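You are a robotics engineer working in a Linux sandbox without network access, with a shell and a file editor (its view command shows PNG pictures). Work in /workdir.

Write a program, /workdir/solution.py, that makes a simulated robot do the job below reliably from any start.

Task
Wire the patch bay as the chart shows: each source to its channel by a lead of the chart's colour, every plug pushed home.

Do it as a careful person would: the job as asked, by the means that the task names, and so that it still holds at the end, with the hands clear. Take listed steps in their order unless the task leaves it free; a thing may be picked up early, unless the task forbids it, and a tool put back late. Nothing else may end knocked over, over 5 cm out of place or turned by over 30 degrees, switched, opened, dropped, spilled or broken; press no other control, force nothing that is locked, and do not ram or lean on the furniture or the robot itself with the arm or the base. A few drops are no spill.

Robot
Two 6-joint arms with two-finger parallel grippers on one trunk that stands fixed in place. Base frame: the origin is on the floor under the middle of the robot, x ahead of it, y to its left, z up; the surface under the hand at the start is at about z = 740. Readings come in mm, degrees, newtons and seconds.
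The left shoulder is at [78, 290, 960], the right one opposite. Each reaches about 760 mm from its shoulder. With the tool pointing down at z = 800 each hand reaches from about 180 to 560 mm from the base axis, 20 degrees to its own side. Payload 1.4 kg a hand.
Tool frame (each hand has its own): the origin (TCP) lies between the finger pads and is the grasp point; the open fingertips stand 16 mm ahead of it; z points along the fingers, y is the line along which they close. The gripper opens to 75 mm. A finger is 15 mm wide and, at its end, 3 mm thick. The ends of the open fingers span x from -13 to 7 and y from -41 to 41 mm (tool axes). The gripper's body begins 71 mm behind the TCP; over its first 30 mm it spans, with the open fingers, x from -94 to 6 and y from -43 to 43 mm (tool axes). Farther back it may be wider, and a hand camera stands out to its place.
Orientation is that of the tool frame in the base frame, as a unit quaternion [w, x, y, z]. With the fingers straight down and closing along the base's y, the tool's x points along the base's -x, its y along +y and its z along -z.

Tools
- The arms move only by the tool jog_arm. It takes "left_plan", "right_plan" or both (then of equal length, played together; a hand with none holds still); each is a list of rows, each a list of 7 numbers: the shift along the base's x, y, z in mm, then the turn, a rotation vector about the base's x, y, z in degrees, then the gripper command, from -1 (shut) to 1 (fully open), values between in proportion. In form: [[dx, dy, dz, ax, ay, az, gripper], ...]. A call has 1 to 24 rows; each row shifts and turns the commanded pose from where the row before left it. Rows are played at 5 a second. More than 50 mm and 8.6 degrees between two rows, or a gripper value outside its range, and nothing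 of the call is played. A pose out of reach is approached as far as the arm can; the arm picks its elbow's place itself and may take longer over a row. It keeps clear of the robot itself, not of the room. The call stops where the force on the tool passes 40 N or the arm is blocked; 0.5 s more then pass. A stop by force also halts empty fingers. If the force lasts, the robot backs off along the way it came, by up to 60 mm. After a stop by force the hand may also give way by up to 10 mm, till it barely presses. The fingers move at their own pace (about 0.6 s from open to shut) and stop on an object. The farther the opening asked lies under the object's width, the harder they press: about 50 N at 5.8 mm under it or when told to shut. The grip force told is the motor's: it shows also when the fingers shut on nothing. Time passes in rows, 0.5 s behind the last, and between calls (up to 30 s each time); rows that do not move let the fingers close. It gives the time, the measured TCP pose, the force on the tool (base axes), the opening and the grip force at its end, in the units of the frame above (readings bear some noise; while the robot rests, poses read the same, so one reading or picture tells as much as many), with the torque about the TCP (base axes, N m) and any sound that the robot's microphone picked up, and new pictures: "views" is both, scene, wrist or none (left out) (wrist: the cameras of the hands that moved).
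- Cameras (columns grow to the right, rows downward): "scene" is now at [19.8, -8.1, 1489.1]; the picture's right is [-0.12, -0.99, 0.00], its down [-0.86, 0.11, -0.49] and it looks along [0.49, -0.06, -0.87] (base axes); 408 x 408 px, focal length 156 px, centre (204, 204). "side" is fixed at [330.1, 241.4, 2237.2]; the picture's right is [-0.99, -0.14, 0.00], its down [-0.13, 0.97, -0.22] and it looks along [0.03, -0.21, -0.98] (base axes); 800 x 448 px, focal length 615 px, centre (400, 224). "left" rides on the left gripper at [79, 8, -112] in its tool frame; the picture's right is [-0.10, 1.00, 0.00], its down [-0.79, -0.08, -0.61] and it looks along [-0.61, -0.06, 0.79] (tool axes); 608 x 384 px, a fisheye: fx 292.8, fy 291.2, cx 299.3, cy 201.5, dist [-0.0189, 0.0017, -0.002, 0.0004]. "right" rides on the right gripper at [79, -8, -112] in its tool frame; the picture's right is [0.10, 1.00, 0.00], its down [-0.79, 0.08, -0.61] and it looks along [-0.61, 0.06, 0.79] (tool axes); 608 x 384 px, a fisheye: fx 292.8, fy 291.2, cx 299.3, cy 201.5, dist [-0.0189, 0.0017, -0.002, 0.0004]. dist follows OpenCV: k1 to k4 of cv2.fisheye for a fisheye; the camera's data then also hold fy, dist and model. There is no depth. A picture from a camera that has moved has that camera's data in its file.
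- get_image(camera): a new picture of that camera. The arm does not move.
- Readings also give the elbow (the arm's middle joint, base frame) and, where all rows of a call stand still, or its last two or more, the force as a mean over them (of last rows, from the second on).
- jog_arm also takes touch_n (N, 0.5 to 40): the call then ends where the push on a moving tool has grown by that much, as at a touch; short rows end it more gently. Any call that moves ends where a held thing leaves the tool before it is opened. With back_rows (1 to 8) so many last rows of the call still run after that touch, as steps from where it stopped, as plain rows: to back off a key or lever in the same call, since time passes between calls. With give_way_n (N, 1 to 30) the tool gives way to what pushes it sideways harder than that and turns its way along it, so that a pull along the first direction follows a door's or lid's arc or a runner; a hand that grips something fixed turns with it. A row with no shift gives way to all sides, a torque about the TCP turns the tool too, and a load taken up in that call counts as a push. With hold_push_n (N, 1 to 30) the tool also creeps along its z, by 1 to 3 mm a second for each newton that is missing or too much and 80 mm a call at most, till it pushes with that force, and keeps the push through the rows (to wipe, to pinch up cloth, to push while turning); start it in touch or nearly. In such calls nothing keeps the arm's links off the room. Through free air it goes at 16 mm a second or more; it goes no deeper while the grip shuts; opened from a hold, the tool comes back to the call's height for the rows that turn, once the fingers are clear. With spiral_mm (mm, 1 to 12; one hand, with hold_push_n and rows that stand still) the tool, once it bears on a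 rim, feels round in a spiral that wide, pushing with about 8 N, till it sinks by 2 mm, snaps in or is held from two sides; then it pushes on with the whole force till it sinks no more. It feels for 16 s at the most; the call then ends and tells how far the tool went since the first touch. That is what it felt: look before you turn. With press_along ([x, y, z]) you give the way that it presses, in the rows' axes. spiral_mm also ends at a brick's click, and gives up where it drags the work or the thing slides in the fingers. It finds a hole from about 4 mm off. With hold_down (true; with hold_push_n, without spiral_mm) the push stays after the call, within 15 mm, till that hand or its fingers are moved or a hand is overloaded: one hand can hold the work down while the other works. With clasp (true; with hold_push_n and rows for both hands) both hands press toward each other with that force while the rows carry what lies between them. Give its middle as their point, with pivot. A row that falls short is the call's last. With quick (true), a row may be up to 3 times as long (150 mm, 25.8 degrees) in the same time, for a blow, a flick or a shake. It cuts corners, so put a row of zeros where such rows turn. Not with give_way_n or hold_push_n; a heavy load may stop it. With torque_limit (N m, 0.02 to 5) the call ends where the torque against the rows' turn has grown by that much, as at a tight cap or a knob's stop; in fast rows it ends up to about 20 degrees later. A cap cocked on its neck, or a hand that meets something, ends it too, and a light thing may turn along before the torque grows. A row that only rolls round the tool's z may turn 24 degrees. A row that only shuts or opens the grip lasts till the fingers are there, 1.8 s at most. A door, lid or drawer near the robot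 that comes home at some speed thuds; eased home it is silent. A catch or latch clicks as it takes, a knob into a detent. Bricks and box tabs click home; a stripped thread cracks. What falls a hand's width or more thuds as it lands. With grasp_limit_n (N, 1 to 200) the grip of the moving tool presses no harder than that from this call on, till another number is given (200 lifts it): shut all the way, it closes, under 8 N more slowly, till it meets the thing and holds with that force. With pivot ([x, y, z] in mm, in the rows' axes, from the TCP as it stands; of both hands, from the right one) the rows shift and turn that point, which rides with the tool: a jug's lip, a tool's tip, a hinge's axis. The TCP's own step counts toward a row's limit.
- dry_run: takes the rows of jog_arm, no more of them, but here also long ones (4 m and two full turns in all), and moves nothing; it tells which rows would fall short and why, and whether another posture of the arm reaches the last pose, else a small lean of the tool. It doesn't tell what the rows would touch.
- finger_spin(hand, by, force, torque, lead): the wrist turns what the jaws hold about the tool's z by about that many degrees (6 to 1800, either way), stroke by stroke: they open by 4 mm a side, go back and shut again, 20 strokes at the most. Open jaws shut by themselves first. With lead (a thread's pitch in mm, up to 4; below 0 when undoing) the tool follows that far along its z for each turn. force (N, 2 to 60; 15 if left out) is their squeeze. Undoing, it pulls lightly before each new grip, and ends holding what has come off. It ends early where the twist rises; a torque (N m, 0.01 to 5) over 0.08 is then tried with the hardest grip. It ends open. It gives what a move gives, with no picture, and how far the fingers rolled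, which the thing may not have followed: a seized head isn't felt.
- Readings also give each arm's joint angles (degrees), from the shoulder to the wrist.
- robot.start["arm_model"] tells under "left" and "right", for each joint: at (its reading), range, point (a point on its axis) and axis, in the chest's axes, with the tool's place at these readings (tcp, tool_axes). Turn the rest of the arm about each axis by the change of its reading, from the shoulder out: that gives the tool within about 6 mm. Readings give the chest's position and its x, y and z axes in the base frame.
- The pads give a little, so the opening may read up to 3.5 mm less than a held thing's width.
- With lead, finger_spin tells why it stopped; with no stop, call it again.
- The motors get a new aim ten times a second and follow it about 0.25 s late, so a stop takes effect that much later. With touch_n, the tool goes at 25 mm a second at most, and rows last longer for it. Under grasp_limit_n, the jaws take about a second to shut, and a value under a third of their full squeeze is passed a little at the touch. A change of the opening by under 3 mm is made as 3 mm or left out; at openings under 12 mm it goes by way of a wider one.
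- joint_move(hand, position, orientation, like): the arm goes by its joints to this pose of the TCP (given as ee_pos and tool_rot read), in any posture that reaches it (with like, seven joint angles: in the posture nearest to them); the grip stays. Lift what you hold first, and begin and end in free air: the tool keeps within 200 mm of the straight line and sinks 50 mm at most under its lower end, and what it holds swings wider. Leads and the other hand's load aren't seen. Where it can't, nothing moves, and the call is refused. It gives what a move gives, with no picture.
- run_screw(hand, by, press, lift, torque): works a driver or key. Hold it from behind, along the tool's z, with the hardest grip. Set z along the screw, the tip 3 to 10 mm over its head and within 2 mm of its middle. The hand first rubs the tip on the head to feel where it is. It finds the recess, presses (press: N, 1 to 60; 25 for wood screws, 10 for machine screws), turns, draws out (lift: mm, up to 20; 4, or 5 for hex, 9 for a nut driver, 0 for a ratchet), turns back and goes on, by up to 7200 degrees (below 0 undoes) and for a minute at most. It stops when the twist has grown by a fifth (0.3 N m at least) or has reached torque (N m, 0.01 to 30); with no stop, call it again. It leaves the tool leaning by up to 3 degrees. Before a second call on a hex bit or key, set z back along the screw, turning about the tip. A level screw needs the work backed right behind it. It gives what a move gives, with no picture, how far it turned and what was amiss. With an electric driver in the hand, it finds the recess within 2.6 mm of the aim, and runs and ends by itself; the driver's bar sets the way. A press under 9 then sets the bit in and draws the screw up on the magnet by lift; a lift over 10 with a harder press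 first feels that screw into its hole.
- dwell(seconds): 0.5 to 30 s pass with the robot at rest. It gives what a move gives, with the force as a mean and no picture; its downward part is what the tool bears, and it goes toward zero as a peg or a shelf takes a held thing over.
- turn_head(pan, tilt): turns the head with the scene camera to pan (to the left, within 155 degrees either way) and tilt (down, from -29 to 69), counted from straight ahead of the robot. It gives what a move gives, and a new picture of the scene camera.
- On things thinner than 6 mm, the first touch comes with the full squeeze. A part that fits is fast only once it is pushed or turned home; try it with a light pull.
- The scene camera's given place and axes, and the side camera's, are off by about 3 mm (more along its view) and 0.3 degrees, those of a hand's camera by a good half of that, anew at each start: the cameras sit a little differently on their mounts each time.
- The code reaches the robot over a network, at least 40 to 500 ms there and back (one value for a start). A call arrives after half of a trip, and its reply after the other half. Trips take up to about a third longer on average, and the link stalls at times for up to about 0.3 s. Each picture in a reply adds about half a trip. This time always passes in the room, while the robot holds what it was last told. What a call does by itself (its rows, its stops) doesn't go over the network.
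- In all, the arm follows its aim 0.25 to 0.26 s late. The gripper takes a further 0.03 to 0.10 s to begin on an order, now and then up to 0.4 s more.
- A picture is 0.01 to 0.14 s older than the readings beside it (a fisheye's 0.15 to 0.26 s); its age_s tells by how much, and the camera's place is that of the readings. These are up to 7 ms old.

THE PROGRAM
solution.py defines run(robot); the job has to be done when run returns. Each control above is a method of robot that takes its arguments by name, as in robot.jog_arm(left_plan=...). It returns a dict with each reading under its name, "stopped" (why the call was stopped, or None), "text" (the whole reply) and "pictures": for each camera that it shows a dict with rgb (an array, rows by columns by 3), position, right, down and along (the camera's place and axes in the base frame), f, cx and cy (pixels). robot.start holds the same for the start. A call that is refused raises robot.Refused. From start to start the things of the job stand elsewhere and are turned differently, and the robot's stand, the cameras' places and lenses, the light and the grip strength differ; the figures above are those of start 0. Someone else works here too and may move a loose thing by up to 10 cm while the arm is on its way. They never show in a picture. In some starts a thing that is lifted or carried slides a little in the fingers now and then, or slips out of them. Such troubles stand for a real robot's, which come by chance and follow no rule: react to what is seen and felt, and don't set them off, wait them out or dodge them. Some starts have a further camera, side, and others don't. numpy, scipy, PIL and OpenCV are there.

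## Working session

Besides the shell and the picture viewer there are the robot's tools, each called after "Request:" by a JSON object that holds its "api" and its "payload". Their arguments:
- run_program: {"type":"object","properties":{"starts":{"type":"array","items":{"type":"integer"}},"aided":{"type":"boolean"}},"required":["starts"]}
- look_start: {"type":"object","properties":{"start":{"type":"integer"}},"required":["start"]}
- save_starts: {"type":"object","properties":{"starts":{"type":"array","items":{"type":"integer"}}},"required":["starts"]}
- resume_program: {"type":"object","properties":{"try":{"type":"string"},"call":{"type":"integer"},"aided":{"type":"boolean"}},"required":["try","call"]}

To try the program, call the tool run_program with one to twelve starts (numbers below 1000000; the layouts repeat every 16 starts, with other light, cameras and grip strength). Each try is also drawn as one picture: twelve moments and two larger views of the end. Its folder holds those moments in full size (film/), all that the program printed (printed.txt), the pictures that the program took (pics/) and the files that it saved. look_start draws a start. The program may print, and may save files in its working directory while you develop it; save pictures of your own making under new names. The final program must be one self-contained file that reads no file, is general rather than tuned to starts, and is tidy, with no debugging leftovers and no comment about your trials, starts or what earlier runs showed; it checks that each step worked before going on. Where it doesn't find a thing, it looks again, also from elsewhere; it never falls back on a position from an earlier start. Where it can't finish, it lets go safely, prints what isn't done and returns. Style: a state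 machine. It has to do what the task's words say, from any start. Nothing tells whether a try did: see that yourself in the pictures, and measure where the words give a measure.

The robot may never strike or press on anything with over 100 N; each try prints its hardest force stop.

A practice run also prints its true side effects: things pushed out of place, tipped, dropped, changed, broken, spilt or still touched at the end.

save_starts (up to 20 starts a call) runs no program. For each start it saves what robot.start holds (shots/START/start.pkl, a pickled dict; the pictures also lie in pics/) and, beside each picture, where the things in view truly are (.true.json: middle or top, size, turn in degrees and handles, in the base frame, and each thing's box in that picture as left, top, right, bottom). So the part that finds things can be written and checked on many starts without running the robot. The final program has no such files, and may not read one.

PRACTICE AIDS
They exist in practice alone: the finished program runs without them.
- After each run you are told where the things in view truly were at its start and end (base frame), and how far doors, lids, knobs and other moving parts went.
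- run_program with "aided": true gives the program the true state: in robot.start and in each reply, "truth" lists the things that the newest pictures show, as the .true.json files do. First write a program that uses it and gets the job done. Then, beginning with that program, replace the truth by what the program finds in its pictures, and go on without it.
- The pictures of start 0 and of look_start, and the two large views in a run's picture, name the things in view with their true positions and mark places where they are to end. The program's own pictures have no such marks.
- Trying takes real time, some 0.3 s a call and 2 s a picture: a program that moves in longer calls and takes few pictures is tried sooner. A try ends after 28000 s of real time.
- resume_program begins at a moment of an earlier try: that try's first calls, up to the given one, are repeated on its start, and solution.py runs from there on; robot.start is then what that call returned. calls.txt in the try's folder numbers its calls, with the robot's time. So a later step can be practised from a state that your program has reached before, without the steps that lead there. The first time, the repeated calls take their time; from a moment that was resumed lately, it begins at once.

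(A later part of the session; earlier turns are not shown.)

```bash
cd /workdir && cat src/a_base.py src/e_table.py; cat work/ed.py work/mk.py work/dev.py
```

```text
import collections
import enum
import functools
import itertools
import re

import cv2
import numpy as np
from scipy.optimize import least_squares, linear_sum_assignment
from scipy.spatial import ConvexHull
from scipy.spatial.distance import cdist
from scipy.spatial.transform import Rotation

# ---------------------------------------------------------------------------
# Sizes of the things, in mm
# ---------------------------------------------------------------------------

TABLE_Z = 740.0
COLUMNS = 9
JACK_PITCH = 44.0
JACK_RING_RADIUS = 8.0
ROW_HEIGHTS = (70.0, 34.0)          # sources above, channels below
BAY_DEPTH, BAY_LENGTH, BAY_HEIGHT = 110.0, 428.0, 99.0
# Bay frame: origin at the foot of the front's middle, x into the bay, z up.
JACKS = np.array([[0.0, (COLUMNS // 2 - column) * JACK_PITCH, height]
                  for height in ROW_HEIGHTS for column in range(COLUMNS)])

PLUG_RADIUS = 7.0
PLUG_HALF = 17.0                    # half the length of the coloured body
PIN_LENGTH = 30.0
BOOT_LENGTH = 12.0
BOOT_RADII = (4.0, 2.8)
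CORD_LENGTH = 270.0
CORD_RADIUS = 2.3
COLOURS = ("red", "blue", "yellow")

UP = np.array([0.0, 0.0, 1.0])
NOWHERE = np.zeros((0, 3))                  # no points at all
CAMERA = np.array([79.0, 0.0, -112.0])      # in the tool's frame


# ---------------------------------------------------------------------------
# Geometry
# ---------------------------------------------------------------------------

def unit(v):
    v = np.asarray(v, float)
    return v / np.maximum(np.linalg.norm(v, axis=-1, keepdims=True), 1e-9)


def turn(vector):
    """Rotation matrix of a rotation vector in degrees."""
    return cv2.Rodrigues(np.radians(np.asarray(vector, float)))[0]


def turn_vector(matrix):
    return np.degrees(Rotation.from_matrix(matrix).as_rotvec())


def heading(yaw):
    return np.array([np.cos(np.radians(yaw)), np.sin(np.radians(yaw)), 0.0])


def yaw_of(v):
    return float(np.degrees(np.arctan2(v[1], v[0])))


def wrap(angle):
    return (angle + 180.0) % 360.0 - 180.0


def attitude(yaw, tilt, roll=0.0):
    """Tool axes: fingers down, swung forward by tilt, leant right by roll, turned by yaw."""
    return turn([0, 0, yaw]) @ turn([roll, 0, 0]) @ turn([0, -tilt, 0]) @ np.diag([-1.0, 1.0, -1.0])


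def angles_of(rotation):
    """The yaw, tilt and roll of an attitude."""
    yaw, roll, pitch = Rotation.from_matrix(rotation @ np.diag([-1.0, 1.0, -1.0])).as_euler("ZXY", degrees=True)
    return np.array([yaw, -pitch, roll])


class Frame:
    """A rigid pose: maps points of its own axes into those of its parent."""

    def __init__(self, origin, axes):
        self.origin, self.axes = np.array(origin, float), np.array(axes, float)

    def __call__(self, points):
        return np.asarray(points, float) @ self.axes.T + self.origin

    def __matmul__(self, other):
        return Frame(self(other.origin), self.axes @ other.axes)

    @property
    def inverse(self):
        return Frame(-self.axes.T @ self.origin, self.axes.T)

    def nudged(self, shift, rotation=(0, 0, 0), about=None):
        """Turned about a point (the origin unless given) and shifted, both in the parent's axes."""
        about, step = self.origin if about is None else about, turn(rotation)
        return Frame(about + step @ (self.origin - about) + shift, step @ self.axes)


def sample(image, uv):
    """Bilinear samples of an image at any array of pixel positions."""
    flat = np.nan_to_num(uv.reshape(-1, 2), nan=-9.0).astype(np.float32)
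    count = len(flat)
    flat = np.pad(flat, ((0, -count % 512), (0, 0))).reshape(-1, 512, 2)
    out = cv2.remap(image, flat, None, cv2.INTER_LINEAR, borderMode=cv2.BORDER_REPLICATE)
    return out.reshape((-1,) + image.shape[2:])[:count].reshape(uv.shape[:-1] + image.shape[2:])


class View:
    """A hand camera's picture and the camera's pose (axes: right, down, along)."""

    def __init__(self, picture, camera):
        self.rgb = np.asarray(picture["rgb"])
        self.focal = np.array([picture["f"], picture.get("fy", picture["f"])], float)
        self.centre = np.array([picture["cx"], picture["cy"]], float)
        self.dist = np.array(picture["dist"], float)
        self.camera = camera
        self.layers = {}

    def placed(self, camera):
        """The same picture with another camera pose."""
        other = object.__new__(View)
        other.__dict__.update(self.__dict__, camera=camera)
        return other

    def mask_hand(self, mount, opening):
        """Note which pixels show the room: those inside the lens's circle and off the long, black fingers."""
        height, width = self.rgb.shape[:2]
        grid = np.stack(np.meshgrid(np.arange(width), np.arange(height)), -1)
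        hand, half = np.zeros((height, width), np.uint8), opening / 2
        fingers = ((9, half + 7, 20), (-9, half + 7, 20), (9, half + 34, -45), (-94, half + 34, -50))
        for part in (fingers, ((9, 54, -52), (9, 60, -110), (-94, 54, -52))):
            corners = self.placed(mount).project([(x, side * y, z) for side in (-1, 1) for x, y, z in part])
            cv2.fillConvexPoly(hand, cv2.convexHull(np.round(corners).astype(np.int32)), 1)
        shade = cv2.morphologyEx(cv2.blur(self.rgb.max(-1), (3, 3)), cv2.MORPH_CLOSE, np.ones((41, 1)))
        dark = hand * (shade < 1.5 * np.percentile(shade[hand > 0], 40) + 18)
        lens = np.linalg.norm((grid - self.centre) / self.focal, axis=-1) < 1.02
        self.layers["clear"] = np.float32(lens & (cv2.dilate(dark, np.ones((5, 3))) == 0))

    def _stretch(self, theta):
        t, k = theta * theta, self.dist
        return 1 + t * (k[0] + t * (k[1] + t * (k[2] + t * k[3])))

    def project(self, points):
        local = (np.asarray(points, float) - self.camera.origin) @ self.camera.axes
        radius = np.maximum(np.hypot(local[..., 0], local[..., 1]), 1e-9)
        theta = np.minimum(np.arctan2(radius, local[..., 2]), 1.7)
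        return self.centre + self.focal * local[..., :2] * (theta * self._stretch(theta) / radius)[..., None]

    def rays(self, uv):
        xy = (np.asarray(uv, float) - self.centre) / self.focal
        bent = np.maximum(np.linalg.norm(xy, axis=-1), 1e-9)
        theta = bent
        for _ in range(5):
            theta = bent / self._stretch(theta)
        local = np.concatenate([xy * (np.sin(theta) / bent)[..., None], np.cos(theta)[..., None]], -1)
        return local @ self.camera.axes.T

    def shows(self, uv, margin=3):
        """Which pixel positions lie in the picture and inside the lens's circle."""
        height, width = self.rgb.shape[:2]
        return ((uv[..., 0] > margin) & (uv[..., 0] < width - 1 - margin)
                & (uv[..., 1] > margin) & (uv[..., 1] < height - 1 - margin)
                & (np.linalg.norm((uv - self.centre) / self.focal, axis=-1) < 1.02))

    def clear(self, uv):
        """Which pixel positions show the room rather than the gripper."""
        return self.shows(uv) & (sample(self.layers["clear"], uv) > 0.99)

    def layer(self, name):
        """Brightness, how strongly each pixel has one of the leads' colours, or whether it lies at any of them."""
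        if name not in self.layers:
            smooth = cv2.GaussianBlur(self.rgb.astype(np.float32), (0, 0), 0.6)
            r, g, b = cv2.split(smooth)
            self.layers.update(
                grey=(r + g + b) / 3,
                red=(r - np.maximum(g, b)) / (r + g + 24),
                blue=(b - r) / (b + r + 24),
                yellow=(g - b) / (g + b + 24) - 1.5 * np.maximum((r - g) / (r + g + 24) - 0.2, 0))
            strongest = np.max([self.layers[colour] for colour in COLOURS], 0)
            self.layers["coloured"] = cv2.dilate(np.float32(strongest > 0.22), np.ones((5, 5)))
        return self.layers[name]

    def open_to(self, colour, uv):
        """Which pixel positions keep off the leads of the other colours, which may hide a plug."""
        if "other than " + colour not in self.layers:
            others = np.max([self.layer(other) for other in COLOURS if other != colour], 0)
            self.layers["other than " + colour] = cv2.dilate(np.float32(others > 0.38), np.ones((7, 7)))
        return sample(self.layers["other than " + colour], uv) < 0.5

    def chroma(self, colour):
        """A colour difference that is zero for greys; unlike a ratio, it keeps edges where they are."""
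        if "chroma " + colour not in self.layers:
            r, g, b = cv2.split(cv2.GaussianBlur(self.rgb.astype(np.float32), (0, 0), 0.6))
            self.layers.update({"chroma red": r - g, "chroma blue": b - r, "chroma yellow": g - b})
        return self.layers["chroma " + colour]


# ---------------------------------------------------------------------------
# What lies on the table
# ---------------------------------------------------------------------------

def bay_hides(bay, eye, points):
    """Which points lie in, or from the eye behind, the bay and the plugs that stand out of it."""
    eye, points = bay.inverse(eye), bay.inverse(points)
    hidden = np.zeros(points.shape[:-1], bool)
    for low, high in (((0, -BAY_LENGTH / 2, -10), (400, BAY_LENGTH / 2, BAY_HEIGHT)),
                      ((-2 * PLUG_HALF, JACKS[-1, 1], ROW_HEIGHTS[1]), (0, JACKS[0, 1], ROW_HEIGHTS[0]))):
        ends = (np.array([low, high]) - eye) / (points - eye + 1e-6)[..., None, :]
        hidden |= ends.min(-2).max(-1) < np.minimum(ends.max(-2).min(-1), 1)
    return hidden


def table_shows(view, bay, points, slant=60.0):
    """Which points of the table the picture shows, and steeply enough."""
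    steep = unit(view.camera.origin - points)[..., 2] > np.cos(np.radians(slant))
    return steep & view.clear(view.project(points)) & ~bay_hides(bay, view.camera.origin, points)


def tint(view, colour):
    """How clearly each pixel has a lead's colour rather than the table's, from 0 to 1."""
    if "tint " + colour not in view.layers:
        layer = view.layer(colour)
        small = np.clip(cv2.resize(layer, None, fx=0.25, fy=0.25, interpolation=cv2.INTER_AREA) * 255, 12, 255)
        table = cv2.resize(cv2.medianBlur(small.astype(np.uint8), 21), layer.shape[::-1]) / np.float32(255)
        view.layers["tint " + colour] = np.clip((layer - table - 0.03) / 0.25, 0, 1)
    return view.layers["tint " + colour]


def strands(view, colour):
    """How clearly each pixel belongs to something narrow of a lead's colour, from 0 to 1."""
    if "strands " + colour not in view.layers:
        layer = view.layer(colour)
        around = cv2.medianBlur(np.clip(layer * 160 + 100, 0, 255).astype(np.uint8), 19) / np.float32(160) - 100 / 160
        contrast = np.minimum(layer - around - 0.02, 2 * layer + 0.25 * (colour == "blue"))
        view.layers["strands " + colour] = np.clip(contrast / 0.22, 0, 1) * view.layers["clear"]
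    return view.layers["strands " + colour]


def lying_plug(view, guess, search=None):
    """Fit a plug that lies on the table."""
    return fit_plug(view, guess, np.cross(UP, guess.axis), (8, 8, 0.3, 15, 3), search)


def boot_evidence(view, plug):
    """Above zero if the black boot and the cord show behind the plug rather than before it."""
    def darkest(sense):
        points = plug.centre + sense * np.outer([20.5, 23, 25.5], plug.axis)
        return np.log(sample(view.layer("grey"), view.project(points)).mean() + 10)

    def cord(sense):
        points = (plug.centre - 2 * UP + sense * np.array([33, 37, 41, 45])[:, None, None] * plug.axis
                  + np.outer(np.arange(-5, 6), np.cross(UP, plug.axis)))
        return sample(strands(view, plug.colour), view.project(points)).max(1).mean()

    return darkest(1) - darkest(-1) + 1.5 * (cord(-1) - cord(1))


def find_plugs(view, bay, slant=60.0):
    """The plugs that a picture shows lying on the table."""
    step, eye = 1.5, view.camera.origin
    reach = (eye[2] - TABLE_Z) * np.tan(np.radians(slant))
    xs, ys = np.arange(max(eye[0] - reach, 200), min(eye[0] + reach, 800), step), eye[1] + np.arange(-reach, reach, step)
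    grid = np.stack(np.meshgrid(xs, ys, TABLE_Z + PLUG_RADIUS), -1)[:, :, 0]
    uv, shown = view.project(grid), table_shows(view, bay, grid, slant)
    x, y = np.meshgrid(*[np.arange(-18, 19) * step] * 2)
    yaws, plugs = np.arange(0, 180, 15), []
    for colour in COLOURS:
        image, scores = sample(tint(view, colour), uv) * shown, []
        for c, s, _ in map(heading, yaws):
            along, across = np.abs(c * x + s * y), np.abs(c * y - s * x)
            body, ends = (along < 15) & (across < 5.5), (along > 19) & (along < 26) & (across < 6)
            scores.append(cv2.filter2D(image, -1, body / body.sum() - 0.3 * ends / ends.sum()))
        score, best = np.max(scores, 0), np.argmax(scores, 0)
        for _ in range(12):
            at = np.unravel_index(score.argmax(), score.shape)
            if score[at] < 0.45:
                break
            plug = Plug(colour, grid[at], heading(yaws[best[at]]))
            plug = lying_plug(view, plug)
            evidence = boot_evidence(view, plug)
            plug = lying_plug(view, Plug(colour, plug.centre, plug.axis * np.sign(evidence)))
            offset = grid - grid[at]
            along = offset @ heading(yaws[best[at]])
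            score[(np.abs(along) < 26) & (np.sum(offset ** 2, -1) - along ** 2 < 11 ** 2)] = 0
            whole = table_shows(view, bay, plug.centre + np.outer([-20, 20], plug.axis), slant + 3).all()
            if whole and plug.quality > 0.6 and abs(evidence) > 0.25 and not any(plug.gap(other) < 10 for other in plugs):
                plugs.append(plug)
    return plugs


def trace_cord(view, plug):
    """Follow a plug's cord over the table, as far as a cord is long."""
    step, bends = 9.0, np.arange(-36, 37, 6.0)
    own = strands(view, plug.colour)
    cover = 0.4 * np.max([strands(view, colour) for colour in COLOURS] + [1 - view.layers["clear"]], 0)
    image = cv2.GaussianBlur(np.maximum(own, cover), (0, 0), 0.7)
    paths, yaws, scores = plug.boot[None, None], np.array([plug.yaw + 180]), np.zeros(1)
    for count in range(int(CORD_LENGTH / step)):
        yaws = yaws[:, None] + bends
        stride = step * np.stack([np.cos(np.radians(yaws)), np.sin(np.radians(yaws)), 0 * yaws - 0.18 * (count < 3)], -1)
        points = paths[:, None, None, -1] + stride[:, :, None] * np.array([[0.33], [0.67], [1.0]])
        gains = sample(image, view.project(points)).mean(-1) - 0.25 * (bends / 36) ** 2
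        scores, ends = (scores[:, None] + gains).ravel(), points[:, :, -1].reshape(-1, 3)
        order = np.argsort(-scores)[:400]
        _, distinct = np.unique(np.column_stack([ends[order, :2] // 3, yaws.ravel()[order] // 12]), axis=0, return_index=True)
        keep = order[np.sort(distinct)[:60]]
        paths = np.concatenate([paths[keep // len(bends)], ends[keep, None]], 1)
        yaws, scores = yaws.ravel()[keep], scores[keep]
    return paths[0], sample(own, view.project(paths[0]))


class Lead:
    """A lead as it lies or will lie: its plugs on the table, points along its cord, and the jack that holds one end."""

    def __init__(self, colour, plugs, cord=NOWHERE, jack=None, slant=0.0):
        self.colour, self.plugs, self.cord, self.jack, self.slant = colour, plugs, cord, jack, slant

    @property
    def plug_points(self):
        return np.reshape([np.linspace(plug.boot, plug.tip, 9) for plug in self.plugs], (-1, 3))

    @property
    def points(self):
        return np.vstack([self.cord, self.plug_points])

    def has(self, plug, reach=28.0):
        return self.colour == plug.colour and any(plug.gap(own) < reach for own in self.plugs)

    def matches(self, other):
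        """Whether two sightings are of one lead; what was seen aslant is placed less surely."""
        return any(self.has(plug, 58.0 if max(self.slant, other.slant) > 40 else 28.0) for plug in other.plugs)


def find_leads(view, bay):
    """The leads in a picture; a plug whose cord doesn't lead to another makes a lead by itself."""
    plugs = find_plugs(view, bay)
    traces = [trace_cord(view, plug) for plug in plugs]

    def miss(a, b):
        path, strength = traces[a]
        return np.linalg.norm(path[-3:] - plugs[b].boot, axis=1).min() + 60 * max(0.6 - strength.mean(), 0)

    def slant(members):
        return max(np.degrees(np.arccos(unit(view.camera.origin - plug.centre)[2])) for plug in members)

    pairs = sorted((min(miss(a, b), miss(b, a)), a, b) for a, b in itertools.combinations(range(len(plugs)), 2)
                   if plugs[a].colour == plugs[b].colour)
    leads, free = [], set(range(len(plugs)))
    for distance, a, b in pairs:
        if distance < 32 and {a, b} <= free:
            free -= {a, b}
            members = [plugs[a], plugs[b]]
            leads.append(Lead(plugs[a].colour, members, traces[a if miss(a, b) < miss(b, a) else b][0], slant=slant(members)))
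    for a in free:
        path, strength = traces[a]
        seen = np.argmax(np.cumsum(strength - 0.5)) + 1
        if seen >= 3:
            leads.append(Lead(plugs[a].colour, [plugs[a]], path[:seen], slant=slant([plugs[a]])))
    return leads
def sub(f,a,b,n=1):
    s=open(f).read(); assert s.count(a)>=1,(f,a); open(f,'w').write(s.replace(a,b,n))
def between(f,a,b,new):
    s=open(f).read(); i=s.index(a); j=s.index(b,i) if b else len(s); open(f,'w').write(s[:i]+new+s[j:])
A,B,C,D,E_,F,G,H,I,J,K=['/workdir/src/'+n+'.py' for n in 'a_base b_arm c_plug d_bay e_table f_chart g_grip h_cell i_fitter j_plan k_job'.split()]
import sys,pickle,glob,base64
s=''.join(open(f).read() for f in sorted(glob.glob('/workdir/src/[a-y]_*.py')))
s+=open('/workdir/work/dev.py').read()
for f in sys.argv[1:]:
    if ':' in f:
        name,call=f.split(':'); g={}; exec(open('/workdir/work/dbg.py').read(),g)
        r=[r for r in g['load'](name) if r['kind']=='state' and r['call']<=int(call)][-1]; print('resume at call',r['call'])
        s+='\nRESUME=%r\nCALL[0]=%d\n'%(base64.b64encode(r['blob']),r['call'])
    else: s+=open(f).read()
open('/workdir/solution.py','w').write(s); print('built',len(s))

# ===== development harness =====
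import pickle,time,sys,types,base64,zlib,traceback,builtins
np.set_printoptions(precision=1,suppress=True,linewidth=220)
_F=open('out.txt','w'); LOG=[]; CALL=[0]; NOW=[0.0]; _LF=open('log.pkl','wb')
_T0=time.time(); CAP=[4200,30]
def say(*a): _F.write('[%d %.0fs] '%(CALL[0],NOW[0])+' '.join(map(str,a))+'\n'); _F.flush()
_NP=[0]
def print(*a):
    say('PRINT',*a); _NP[0]+=1
    if _NP[0]<6 or str(a[0]).startswith(('Not done','The bay')): builtins.print(CALL[0],str(a[0])[:200])
_m=types.ModuleType('sol'); sys.modules['sol']=_m
def _pack(v):
    d=dict(v.__dict__); d['rgb']=cv2.imencode('.jpg',v.rgb,[cv2.IMWRITE_JPEG_QUALITY,97,cv2.IMWRITE_JPEG_SAMPLING_FACTOR,cv2.IMWRITE_JPEG_SAMPLING_FACTOR_444])[1].tobytes()
    d['layers']={'clear':cv2.imencode('.png',v.layers['clear'].astype(np.uint8))[1].tobytes()}; return d
def _unpack(v,d):
    v.__dict__.update(d); v.rgb=cv2.imdecode(np.frombuffer(d['rgb'],np.uint8),1); v.layers={'clear':cv2.imdecode(np.frombuffer(d['layers']['clear'],np.uint8),0).astype(np.float32)}
View.__getstate__=_pack; View.__setstate__=_unpack
Arm.__getstate__=lambda s:{k:v for k,v in s.__dict__.items() if k!='robot'}
for _k,_v in list(globals().items()):
    if isinstance(_v,type) and (_v.__module__==__name__ or _k in('State','Wire','Hold','Move','Stance')): _v.__module__='sol'; setattr(_m,_k,_v)
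def record(kind,**k): pickle.dump(dict(k,kind=kind,call=CALL[0],t=NOW[0]),_LF); _LF.flush()
_take=Arm.take; _send=Arm.send; SENDER=[None]
def send(s,*a): SENDER[0]=s; return _send(s,*a)
Arm.send=send
def take(s,reply):
    aim=s.aim; _take(s,reply)
    if s is not SENDER[0]: return
    CALL[0]+=1; NOW[0]=reply['t']
    who=[f.name for f in traceback.extract_stack()[:-1] if f.name not in ('play','run','<module>','take','wrapped','send','_run_code','_run_module_as_main')][-4:]
    F=reply.get(s.hand+'_mean force',reply[s.hand+'_wrist_force'])
    extra=[l for l in reply['text'].split('\n') if l.split(':')[0] not in reply or 'sound' in l or 'reach' in l]
    pic=s.hand in reply['pictures']
    say(' ',s.hand[0],'/'.join(who),s.pose.origin,angles_of(s.pose.axes),'lag',aim-s.reading,'F',F,'w',s.width,'PIC'*pic,reply['stopped'] or '',extra or '')
    record('call',hand=s.hand,who=who,aim=aim,reading=s.reading,pose=s.pose,F=F,width=s.width,view=s.view if pic else None,mount=s.mount,truth=reply.get('truth'))
Arm.take=take
def snapshot(obj): record('state',blob=zlib.compress(pickle.dumps(obj)))

def _wrap(cls,name,f):
    old=getattr(cls,name)
    def wrapped(self,*a,**k):
        r=old(self,*a,**k); f(self,r,*a); return r
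    setattr(cls,name,wrapped)
def hs(p):
    q=p.moved(PLUGGING_GRIPS[0].tool); return '%s pitch %.1f yaw %.1f q %.2f'%(q.centre,np.degrees(np.arcsin(q.axis[2])),q.yaw,p.quality)
def ls(l): return l.colour[0]+('' if l.jack is None else '@%d'%l.jack)+'/'.join('(%d,%d,%d)'%(*p.centre[:2],p.yaw) for p in l.plugs)
_wrap(Fitter,'tip_place',lambda s,r,arm,j:say('TIP',j,r,'held',hs(arm.held),'dir',100*(s.seen_bay.axes.T@arm.pose.axes@arm.held.axis)[1:],'bay',s.seen_bay([0,0,50]),'%.1f'%yaw_of(s.seen_bay.axes[:,0])))
_wrap(Fitter,'pick',lambda s,r,arm,p,g,*a:say('PICKED',p.colour,p.centre,round(p.yaw),(g.tilt,g.roll,g.swing),'w',arm.width,hs(arm.held),'bite %.1f'%bite(arm.held)))
_wrap(Fitter,'depth_seen',lambda s,r,v,j,c:say('DEPTH',j,r))
_wrap(Cell,'note',lambda s,r,v:say('LEADS',' '.join(map(ls,s.leads))))

def jn(j): return 'UL'[j//9]+str(j%9+1)
def bp(s,p): return '(%d,%d,%d)'%(*s.bay.inverse(p.centre)[:2],wrap(p.yaw-yaw_of(s.bay.axes[:,0])))
def _state(name):
    old=getattr(Job,name)
    def wrapped(s):
        if name in('plan_state','unplug_state','enter_state','check_state','inspect_state','recover_state','search_state'): snapshot(s)
        if name=='plan_state' and (NOW[0]>CAP[0] or s.setbacks>CAP[1]): say('CAPPED'); return State.FINISH
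        t=time.process_time(); say('STATE',name); r=old(s)
        if name=='plan_state' and r is State.PICK:
            m=s.current; h=m.hold
            say('MOVE',jn(m.stance.jack)+m.stance.arm.hand[0]+'%+d'%m.stance.roll,h.arm.hand,m.lead.colour,'SHIFT'*s.shifting,'from',bp(s,h.plug),'grip',(h.grip.tilt,h.grip.roll,h.grip.swing),'cost %.1f'%h.cost,'land '+bp(s,m.landing) if m.landing else '','cpu %.1f'%(time.process_time()-t))
        if name=='read_chart_state': say('CHART',s.chart,s.bay.origin,yaw_of(s.bay.axes[:,0]))
        return r
    setattr(Job,name,wrapped)
for _n in [n for n in dir(Job) if n.endswith('_state')]: _state(_n)
_wrap(Job,'find_mate_state',lambda s,r:say('MATE',jn(s.lone_jack),r.name,[bp(s,l.plugs[0]) for l in s.leads if l.jack==s.lone_jack]))
_fh=Fitter.fit_held
def _fit_held(arm):
    r=_fh(arm)
    if traceback.extract_stack()[-2].name=='pick': say('BOTTOM',hs(r),'slid %.1f'%((r.centre-arm.gripped.centre)@arm.gripped.axis))
    return r
Fitter.fit_held=staticmethod(_fit_held)
def run(robot):
    try:
        if 'RESUME' in globals():
            job=pickle.loads(zlib.decompress(base64.b64decode(RESUME)))
            for a in job.arms: a.robot=robot
        else: job=Job(robot)
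        job.run(); say('END bay',job.bay.origin,job.seen_bay.origin,'setbacks',job.setbacks,'real',time.time()-_T0,'cpu',time.process_time(),time.ctime(_T0)); snapshot(job)
    except Exception: say('CRASH',traceback.format_exc()[-1500:]); builtins.print('CRASH')
```

```bash
cd /workdir && grep -h -o "out of reach[^]]*" runs/02[3-5]_*/out.txt | sed 's/[0-9.]\+/N/g' | sort | uniq -c | sort -rn | cut -c1-420; echo; grep -h "out of reach" runs/025_*/out.txt | sed -E 's/^\[([0-9]+) [0-9]+s\] +([lr]) ([^ ]+) .*lag (\[[^]]*\]) F (\[[^]]*\]).*\(row/\1 \2 \3 \4 \5 row/' | cut -c1-260
```

```text
     17 out of reach, approached as far as the arm can: row N (row N: the arm would meet the other arm; short by N mm and N degrees)'
     17 out of reach, approached as far as the arm can: row N (row N: the arm can't take that pose from this posture; short by N mm and N degrees)"
      7 out of reach, approached as far as the arm can: row N (row N: joint N at its end (N is at the shoulder); short by N mm and N degrees)'
      3 out of reach, approached as far as the arm can: row N (row N: the arm would meet the robot's body; short by N mm and N degrees)"

713 r pick_state/pick/grip [ 0.1  2.   1.8 -0.3  0.5  0.6] [-0.4, -0.79, 2.34] row 1: the arm can't take that pose from this posture; short by 0.0 mm and 4.0 degrees)"]
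735 r pick_state/pick/grip [ 0.3  3.1  0.7  0.8 -0.3  0.2] [-0.18, -0.83, 1.98] row 1: the arm can't take that pose from this posture; short by 0.0 mm and 4.0 degrees)"]
507 r pick_state/pick/grip [0.3 2.4 0.5 0.6 0.5 0.4] [1.12, -1.04, 0.66] row 1: the arm can't take that pose from this posture; short by 0.0 mm and 3.0 degrees)"]
518 r pick_state/pick/grip [ 0.6  3.   0.2  0.8  1.7 -0.3] [-0.18, -0.26, 0.91] row 1: the arm can't take that pose from this posture; short by 0.0 mm and 3.0 degrees)"]
535 r look_from/travel/move/follow [ 0.2 -3.9  9.7 -0.3 -0.4 -0.8] [1.0, 0.4, -2.3] row 2: joint 4 at its end (1 is at the shoulder); short by 11.0 mm and 1.0 degrees)']
536 r recover_state/relax [ 0.8 -0.9  2.2  0.7 -0.3  0. ] [0.2, -0.2, -2.3] row 4: the arm can't take that pose from this posture; short by 4.0 mm and 0.0 degrees)"]
569 r travel/move/follow/feel_way [ 0.2 -6.1 12.8 -8.8 -3.7  3.7] [5.5, 5.8, 0.9] row 2: joint 4 at its end (1 is at the shoulder); short by 6.0 mm and 3.0 degrees)']
570 r recover_state/relax [ 0.2 -5.  10.5 -7.3 -2.6  2.6] [5.6, 5.1, 1.2] row 2: joint 4 at its end (1 is at the shoulder); short by 6.0 mm and 1.0 degrees)']
571 r recover_state/relax [ 0.3 -3.8  8.3 -5.7 -2.1  2.2] [6.4, 6.1, 1.9] row 2: joint 4 at its end (1 is at the shoulder); short by 4.0 mm and 1.0 degrees)']
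572 r recover_state/relax [ 0.2 -2.9  6.5 -4.6 -2.2  1.7] [4.9, 4.8, 1.1] row 2: joint 4 at its end (1 is at the shoulder); short by 3.0 mm and 1.0 degrees)']
573 r recover_state/relax [ 0.2 -1.3  3.3 -2.7 -2.1  1.9] [3.8, 5.0, 0.9] row 3: joint 4 at its end (1 is at the shoulder); short by 4.0 mm and 1.0 degrees)']
574 r recover_state/relax [ 0.1  0.6 -0.1 -0.5 -2.2  1.8] [6.6, 7.4, 2.0] row 5: joint 4 at its end (1 is at the shoulder); short by 4.0 mm and 1.0 degrees)']
630 r pick_state/pick/grip [0.8 2.9 0.2 2.3 0.9 0.2] [-0.31, -0.15, 0.41] row 1: the arm can't take that pose from this posture; short by 0.0 mm and 4.0 degrees)"]
808 r pick_state/pick/grip [0.3 3.2 0.8 1.3 0.4 0. ] [0.45, 1.08, 0.82] row 1: the arm can't take that pose from this posture; short by 0.0 mm and 4.0 degrees)"]
161 l pick_state/pick/grip [ 0.1  1.6  0.5 -0.8  1.5  0.6] [0.32, 0.88, 2.08] row 1: the arm can't take that pose from this posture; short by 0.0 mm and 3.0 degrees)"]
632 l pick_state/pick/shut_at/settle [ 0.  -1.1  1.8 -0.1 -1.7  1.4] [2.3, -2.2, -2.1] row 1: the arm would meet the robot's body; short by 12.0 mm and 2.0 degrees)"]
639 l pick_state/pick/shut_at/settle [ 0.1  0.8  1.8 -1.5 -1.7  1.3] [2.6, -0.2, -0.2] row 4: the arm would meet the robot's body; short by 7.0 mm and 4.0 degrees)"]
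646 l pick_state/pick/shut_at/settle [ 0.3  0.8  1.9 -1.8 -1.8  1.3] [0.0, 0.3, 1.4] row 1: the arm would meet the robot's body; short by 3.0 mm and 0.0 degrees)"]
427 l seat/hold_bay/move/follow [  0.5  -8.1  17.7 -10.5   1.5   1.1] [-3.2, 2.3, 0.9] row 1: the arm can't take that pose from this posture; short by 4.0 mm and 1.0 degrees)"]
430 l recover_state/let_go_bay/relax [  0.5  -9.   19.6 -11.9   1.5   1.1] [-1.0, 0.6, 1.6] row 1: the arm can't take that pose from this posture; short by 4.0 mm and 0.0 degrees)"]
433 l recover_state/let_go_bay/relax [ 0.3 -5.8 12.5 -7.5  0.9  0.6] [-0.6, 0.2, 0.8] row 3: the arm can't take that pose from this posture; short by 3.0 mm and 0.0 degrees)"]
437 l recover_state/let_go_bay/relax [ 0.2 -0.4  0.2 -0.6  0.1  0.1] [0.4, -0.8, 0.3] row 1: the arm can't take that pose from this posture; short by 4.0 mm and 1.0 degrees)"]
705 l seat/hold_bay/move/follow [ 0.8 -4.3 11.1 -7.2  2.4  1. ] [-0.3, 1.4, -0.2] row 1: the arm can't take that pose from this posture; short by 12.0 mm and 1.0 degrees)"]
708 l recover_state/let_go_bay/relax [ 0.7 -4.9 13.5 -8.5  1.9  0.8] [-3.6, 1.0, 0.6] row 3: the arm can't take that pose from this posture; short by 4.0 mm and 0.0 degrees)"]
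640 l pick_state/pick/grip [ 0.4  3.1  0.3  1.5  0.9 -0.3] [-0.14, 0.82, 0.44] row 1: the arm can't take that pose from this posture; short by 0.0 mm and 4.0 degrees)"]
656 l pick_state/pick/grip [-0.5  3.1  0.9  1.6  1.4 -0.9] [0.45, -1.06, -0.04] row 1: the arm can't take that pose from this posture; short by 0.0 mm and 4.0 degrees)"]
```

```bash
cd /workdir && cat work/dbg.py; cat work/x_shove.py | head -50; cat work/sum.py; ls runs | tail -15
```

```text
import sys,pickle,glob,time,types,zlib,os
src=''.join(open(f).read() for f in sorted(glob.glob('/workdir/src/[a-y]_*.py')))
exec(compile(src,'sol','exec'))
np.set_printoptions(precision=2,suppress=True,linewidth=200)
_m=types.ModuleType('sol'); sys.modules['sol']=_m; _m.__dict__.update(globals())
def _unpack(v,d):
    v.__dict__.update(d); v.rgb=cv2.imdecode(np.frombuffer(d['rgb'],np.uint8),1); v.layers={'clear':cv2.imdecode(np.frombuffer(d['layers']['clear'],np.uint8),0).astype(np.float32)}
View.__setstate__=_unpack
def load(run,calls=None):
    d=run if '/' in run else glob.glob(f'/workdir/runs/{run}*')[0]; f=open(d+'/log.pkl','rb')
    while True:
        try: r=pickle.load(f)
        except Exception: return
        if calls is None or r['call'] in calls: yield r
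def state(run,call=10**9): return pickle.loads(zlib.decompress([r['blob'] for r in load(run) if r['kind']=='state' and r['call']<=call][-1]))
def qmat(q): return Rotation.from_quat([q[1],q[2],q[3],q[0]]).as_matrix()
def draw(view,plug,size=50,k=5,label=None):
    uv,n,w=plug_edges(view,plug.centre,plug.axis,14); c=np.round(view.project(plug.centre)).astype(int)
    big=cv2.copyMakeBorder(view.rgb,200,200,200,200,0); c=np.clip(c,-100,[700,480])
    im=cv2.resize(big[200+c[1]-size:200+c[1]+size,200+c[0]-size:200+c[0]+size],None,fx=k,fy=k,interpolation=cv2.INTER_CUBIC)
    im=(255*(im/255.)**0.7).astype(np.uint8)
    pin,_=outline(view.camera.origin,plug.centre,plug.axis,(17,47),(3.2,3.2),6)
    for p,ww in list(zip(uv,w))+[(p,-1) for p in view.project(pin)]:
        if ww: cv2.circle(im,tuple(np.round((p-c+size+0.5)*k-0.5).astype(int).tolist()),1,(0,255,0) if ww>0 else (255,0,255),-1)
    im=im[::-1,::-1].copy()
    if label: cv2.putText(im,label,(3,14),0,0.5,(0,255,255),1)
    return im
def upright_pic(view,label='',k=1.0):
    im=cv2.resize(view.rgb[::-1,::-1],None,fx=k,fy=k,interpolation=cv2.INTER_AREA if k<1 else cv2.INTER_CUBIC); cv2.putText(im,str(label),(3,16),0,0.55,(0,255,255),2); return im
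def sheet(ims,cols,name='/workdir/work/m.png'):
    ims=list(ims)
    while len(ims)%cols: ims.append(np.zeros_like(ims[0]))
    cv2.imwrite(name,np.vstack([np.hstack(ims[i:i+cols]) for i in range(0,len(ims),cols)])[...,::-1])
# experiment: weak first push, then the shove
_seat=Fitter.seat; _PU=Fitter.PUSHES
def seat(s,stance,berth):
    Fitter.PUSHES=_PU if s.counts['seat',stance.jack] else ((10.0,2.0),)
    _seat(s,stance,berth)
Fitter.seat=seat
_ps=Job.plan_state
def plan_state(s):
    if len(s.filled)>=4: return State.FINISH
    if len(s.filled)==2 and Planner.ROLLS[0][1]==0:
        Planner.ROLLS=((0, 4.0, 0), (22, 4.0, 1), (-22, 4.0, 1), (47, 0.0, 2), (-47, 0.0, 2)); s.known_stances={}
    return _ps(s)
Job.plan_state=plan_state
_pr=Arm.press; JOB=[None]
_sh=Fitter.shove
def shove(s,st,b): JOB[0]=s; _sh(s,st,b)
Fitter.shove=shove
def press(a,force,point,**k):
    if traceback.extract_stack()[-2].name!='shove': return _pr(a,force,point,**k)
    _pr(a,force,point,**dict(k,look=True)); s=JOB[0]
    try:
        s.see_bay(a); say('SHOVED %.0f'%np.linalg.norm(force),s.seen_bay.inverse(a.pose(REAR_HOLD.centre-17*REAR_HOLD.axis))-JACKS[s.stance.jack]+[64,0,0],'dir',100*(s.seen_bay.axes.T@a.pose.axes@REAR_HOLD.axis)[1:])
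    except Setback: say('SHOVED ?')
    if round(np.linalg.norm(force)) in (5,28) and len(s.filled) in (1,3):
        try: a.fellow.play([],rest=0,look=True)
        except Setback: pass
Arm.press=press
CAP=[1100,10]
import sys,re,glob
# compact story of runs: sum.py 020 [start...]
for d in sorted(glob.glob('/workdir/runs/%s_*'%sys.argv[1]),key=lambda d:int(d.split('start')[-1])):
    if len(sys.argv)>2 and d.split('start')[-1] not in sys.argv[2:]: continue
    out=[]; st=None; tips=[]; insp=False
    try: L=open(d+'/out.txt').read().split('\n')
    except Exception: print(d,'no log'); continue
    def flush():
        global tips
        if tips: out.append(('e%d'%len(tips)) if st=='enter_state' else 's'+'/'.join(tips))
        tips=[]
    for l in L:
        m=re.match(r'\[(\d+) (\d+)s\] (\S+) ?(.*)',l)
        if not m: continue
        c,t,k,r=m.groups()
        if k=='STATE':
            flush(); st=r
            if r=='inspect_state': out.append('\n  INSPECT')
            if r=='unplug_state': out.append('UNPLUG')
            if r=='search_state' and len(out)>1: out.append('SEARCH')
        elif k=='MOVE':
            w=r.split(); g=re.search(r'grip \((.*?)\)',r)[1].replace(' ','').replace('42.0,','').replace('.0','')
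            land=re.search(r'land (\S+)',r)
            out.append('%s[%s] %s%s %s%s%s'%('\n  ' if land else '',c,w[0],' SHIFT'+w[1][0] if 'SHIFT' in r else '',re.search(r'from (\S+)',r)[1],'' if g=='0,0' else 'g'+g,'>'+land[1] if land else ''))
        elif k=='PICKED':
            w=re.search(r'\[([^\]]*)\] pitch (\S+).*bite (\S+)',r); x=float(w[1].split()[0])
            if abs(x)>5 or abs(float(w[2]))>6 or float(w[3])<4.5: out.append('held(x%.0f p%s b%s)'%(x,w[2],w[3]))
        elif k=='BOTTOM':
            x=float(r.split()[-1]); q=float(r.split()[-3])
            if abs(x)>5.5 or q<0.5: out.append('bot(%.0f q%.1f)'%(x,q))
        elif k=='TIP': tips.append('%.0f'%float(r.split('[')[1].split()[0]))
        elif k=='DEPTH':
            if st!='inspect_state': out.append('D'+('-' if 'None' in r else '%.0f'%float(r.split()[1])))
            elif 'None' not in r and float(r.split()[1])<28: out.append('%s:%.0f'%(r.split()[0],float(r.split()[1])))
        elif k=='MATE': out.append('mate'+(''.join(re.findall(r'\(.*?\)',r)) or 'NONE'))
        elif k=='PRINT': flush(); out.append('!!%s:%s!!'%(c,r[:110] if r.startswith(('Not','The')) else r[:70]))
        elif k in('CRASH','CAPPED'): out.append(k)
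        elif k=='END': out.append('END t=%s real=%s'%(t,re.search(r'real (\d+)',r)[1]))
    print('==',d.split('/')[-1],' '.join(out))
024_start3
024_start321
024_start7
025_start480
025_start481
025_start483
025_start484
025_start485
025_start487
025_start488
025_start490
025_start491
025_start492
025_start494
025_start495
```

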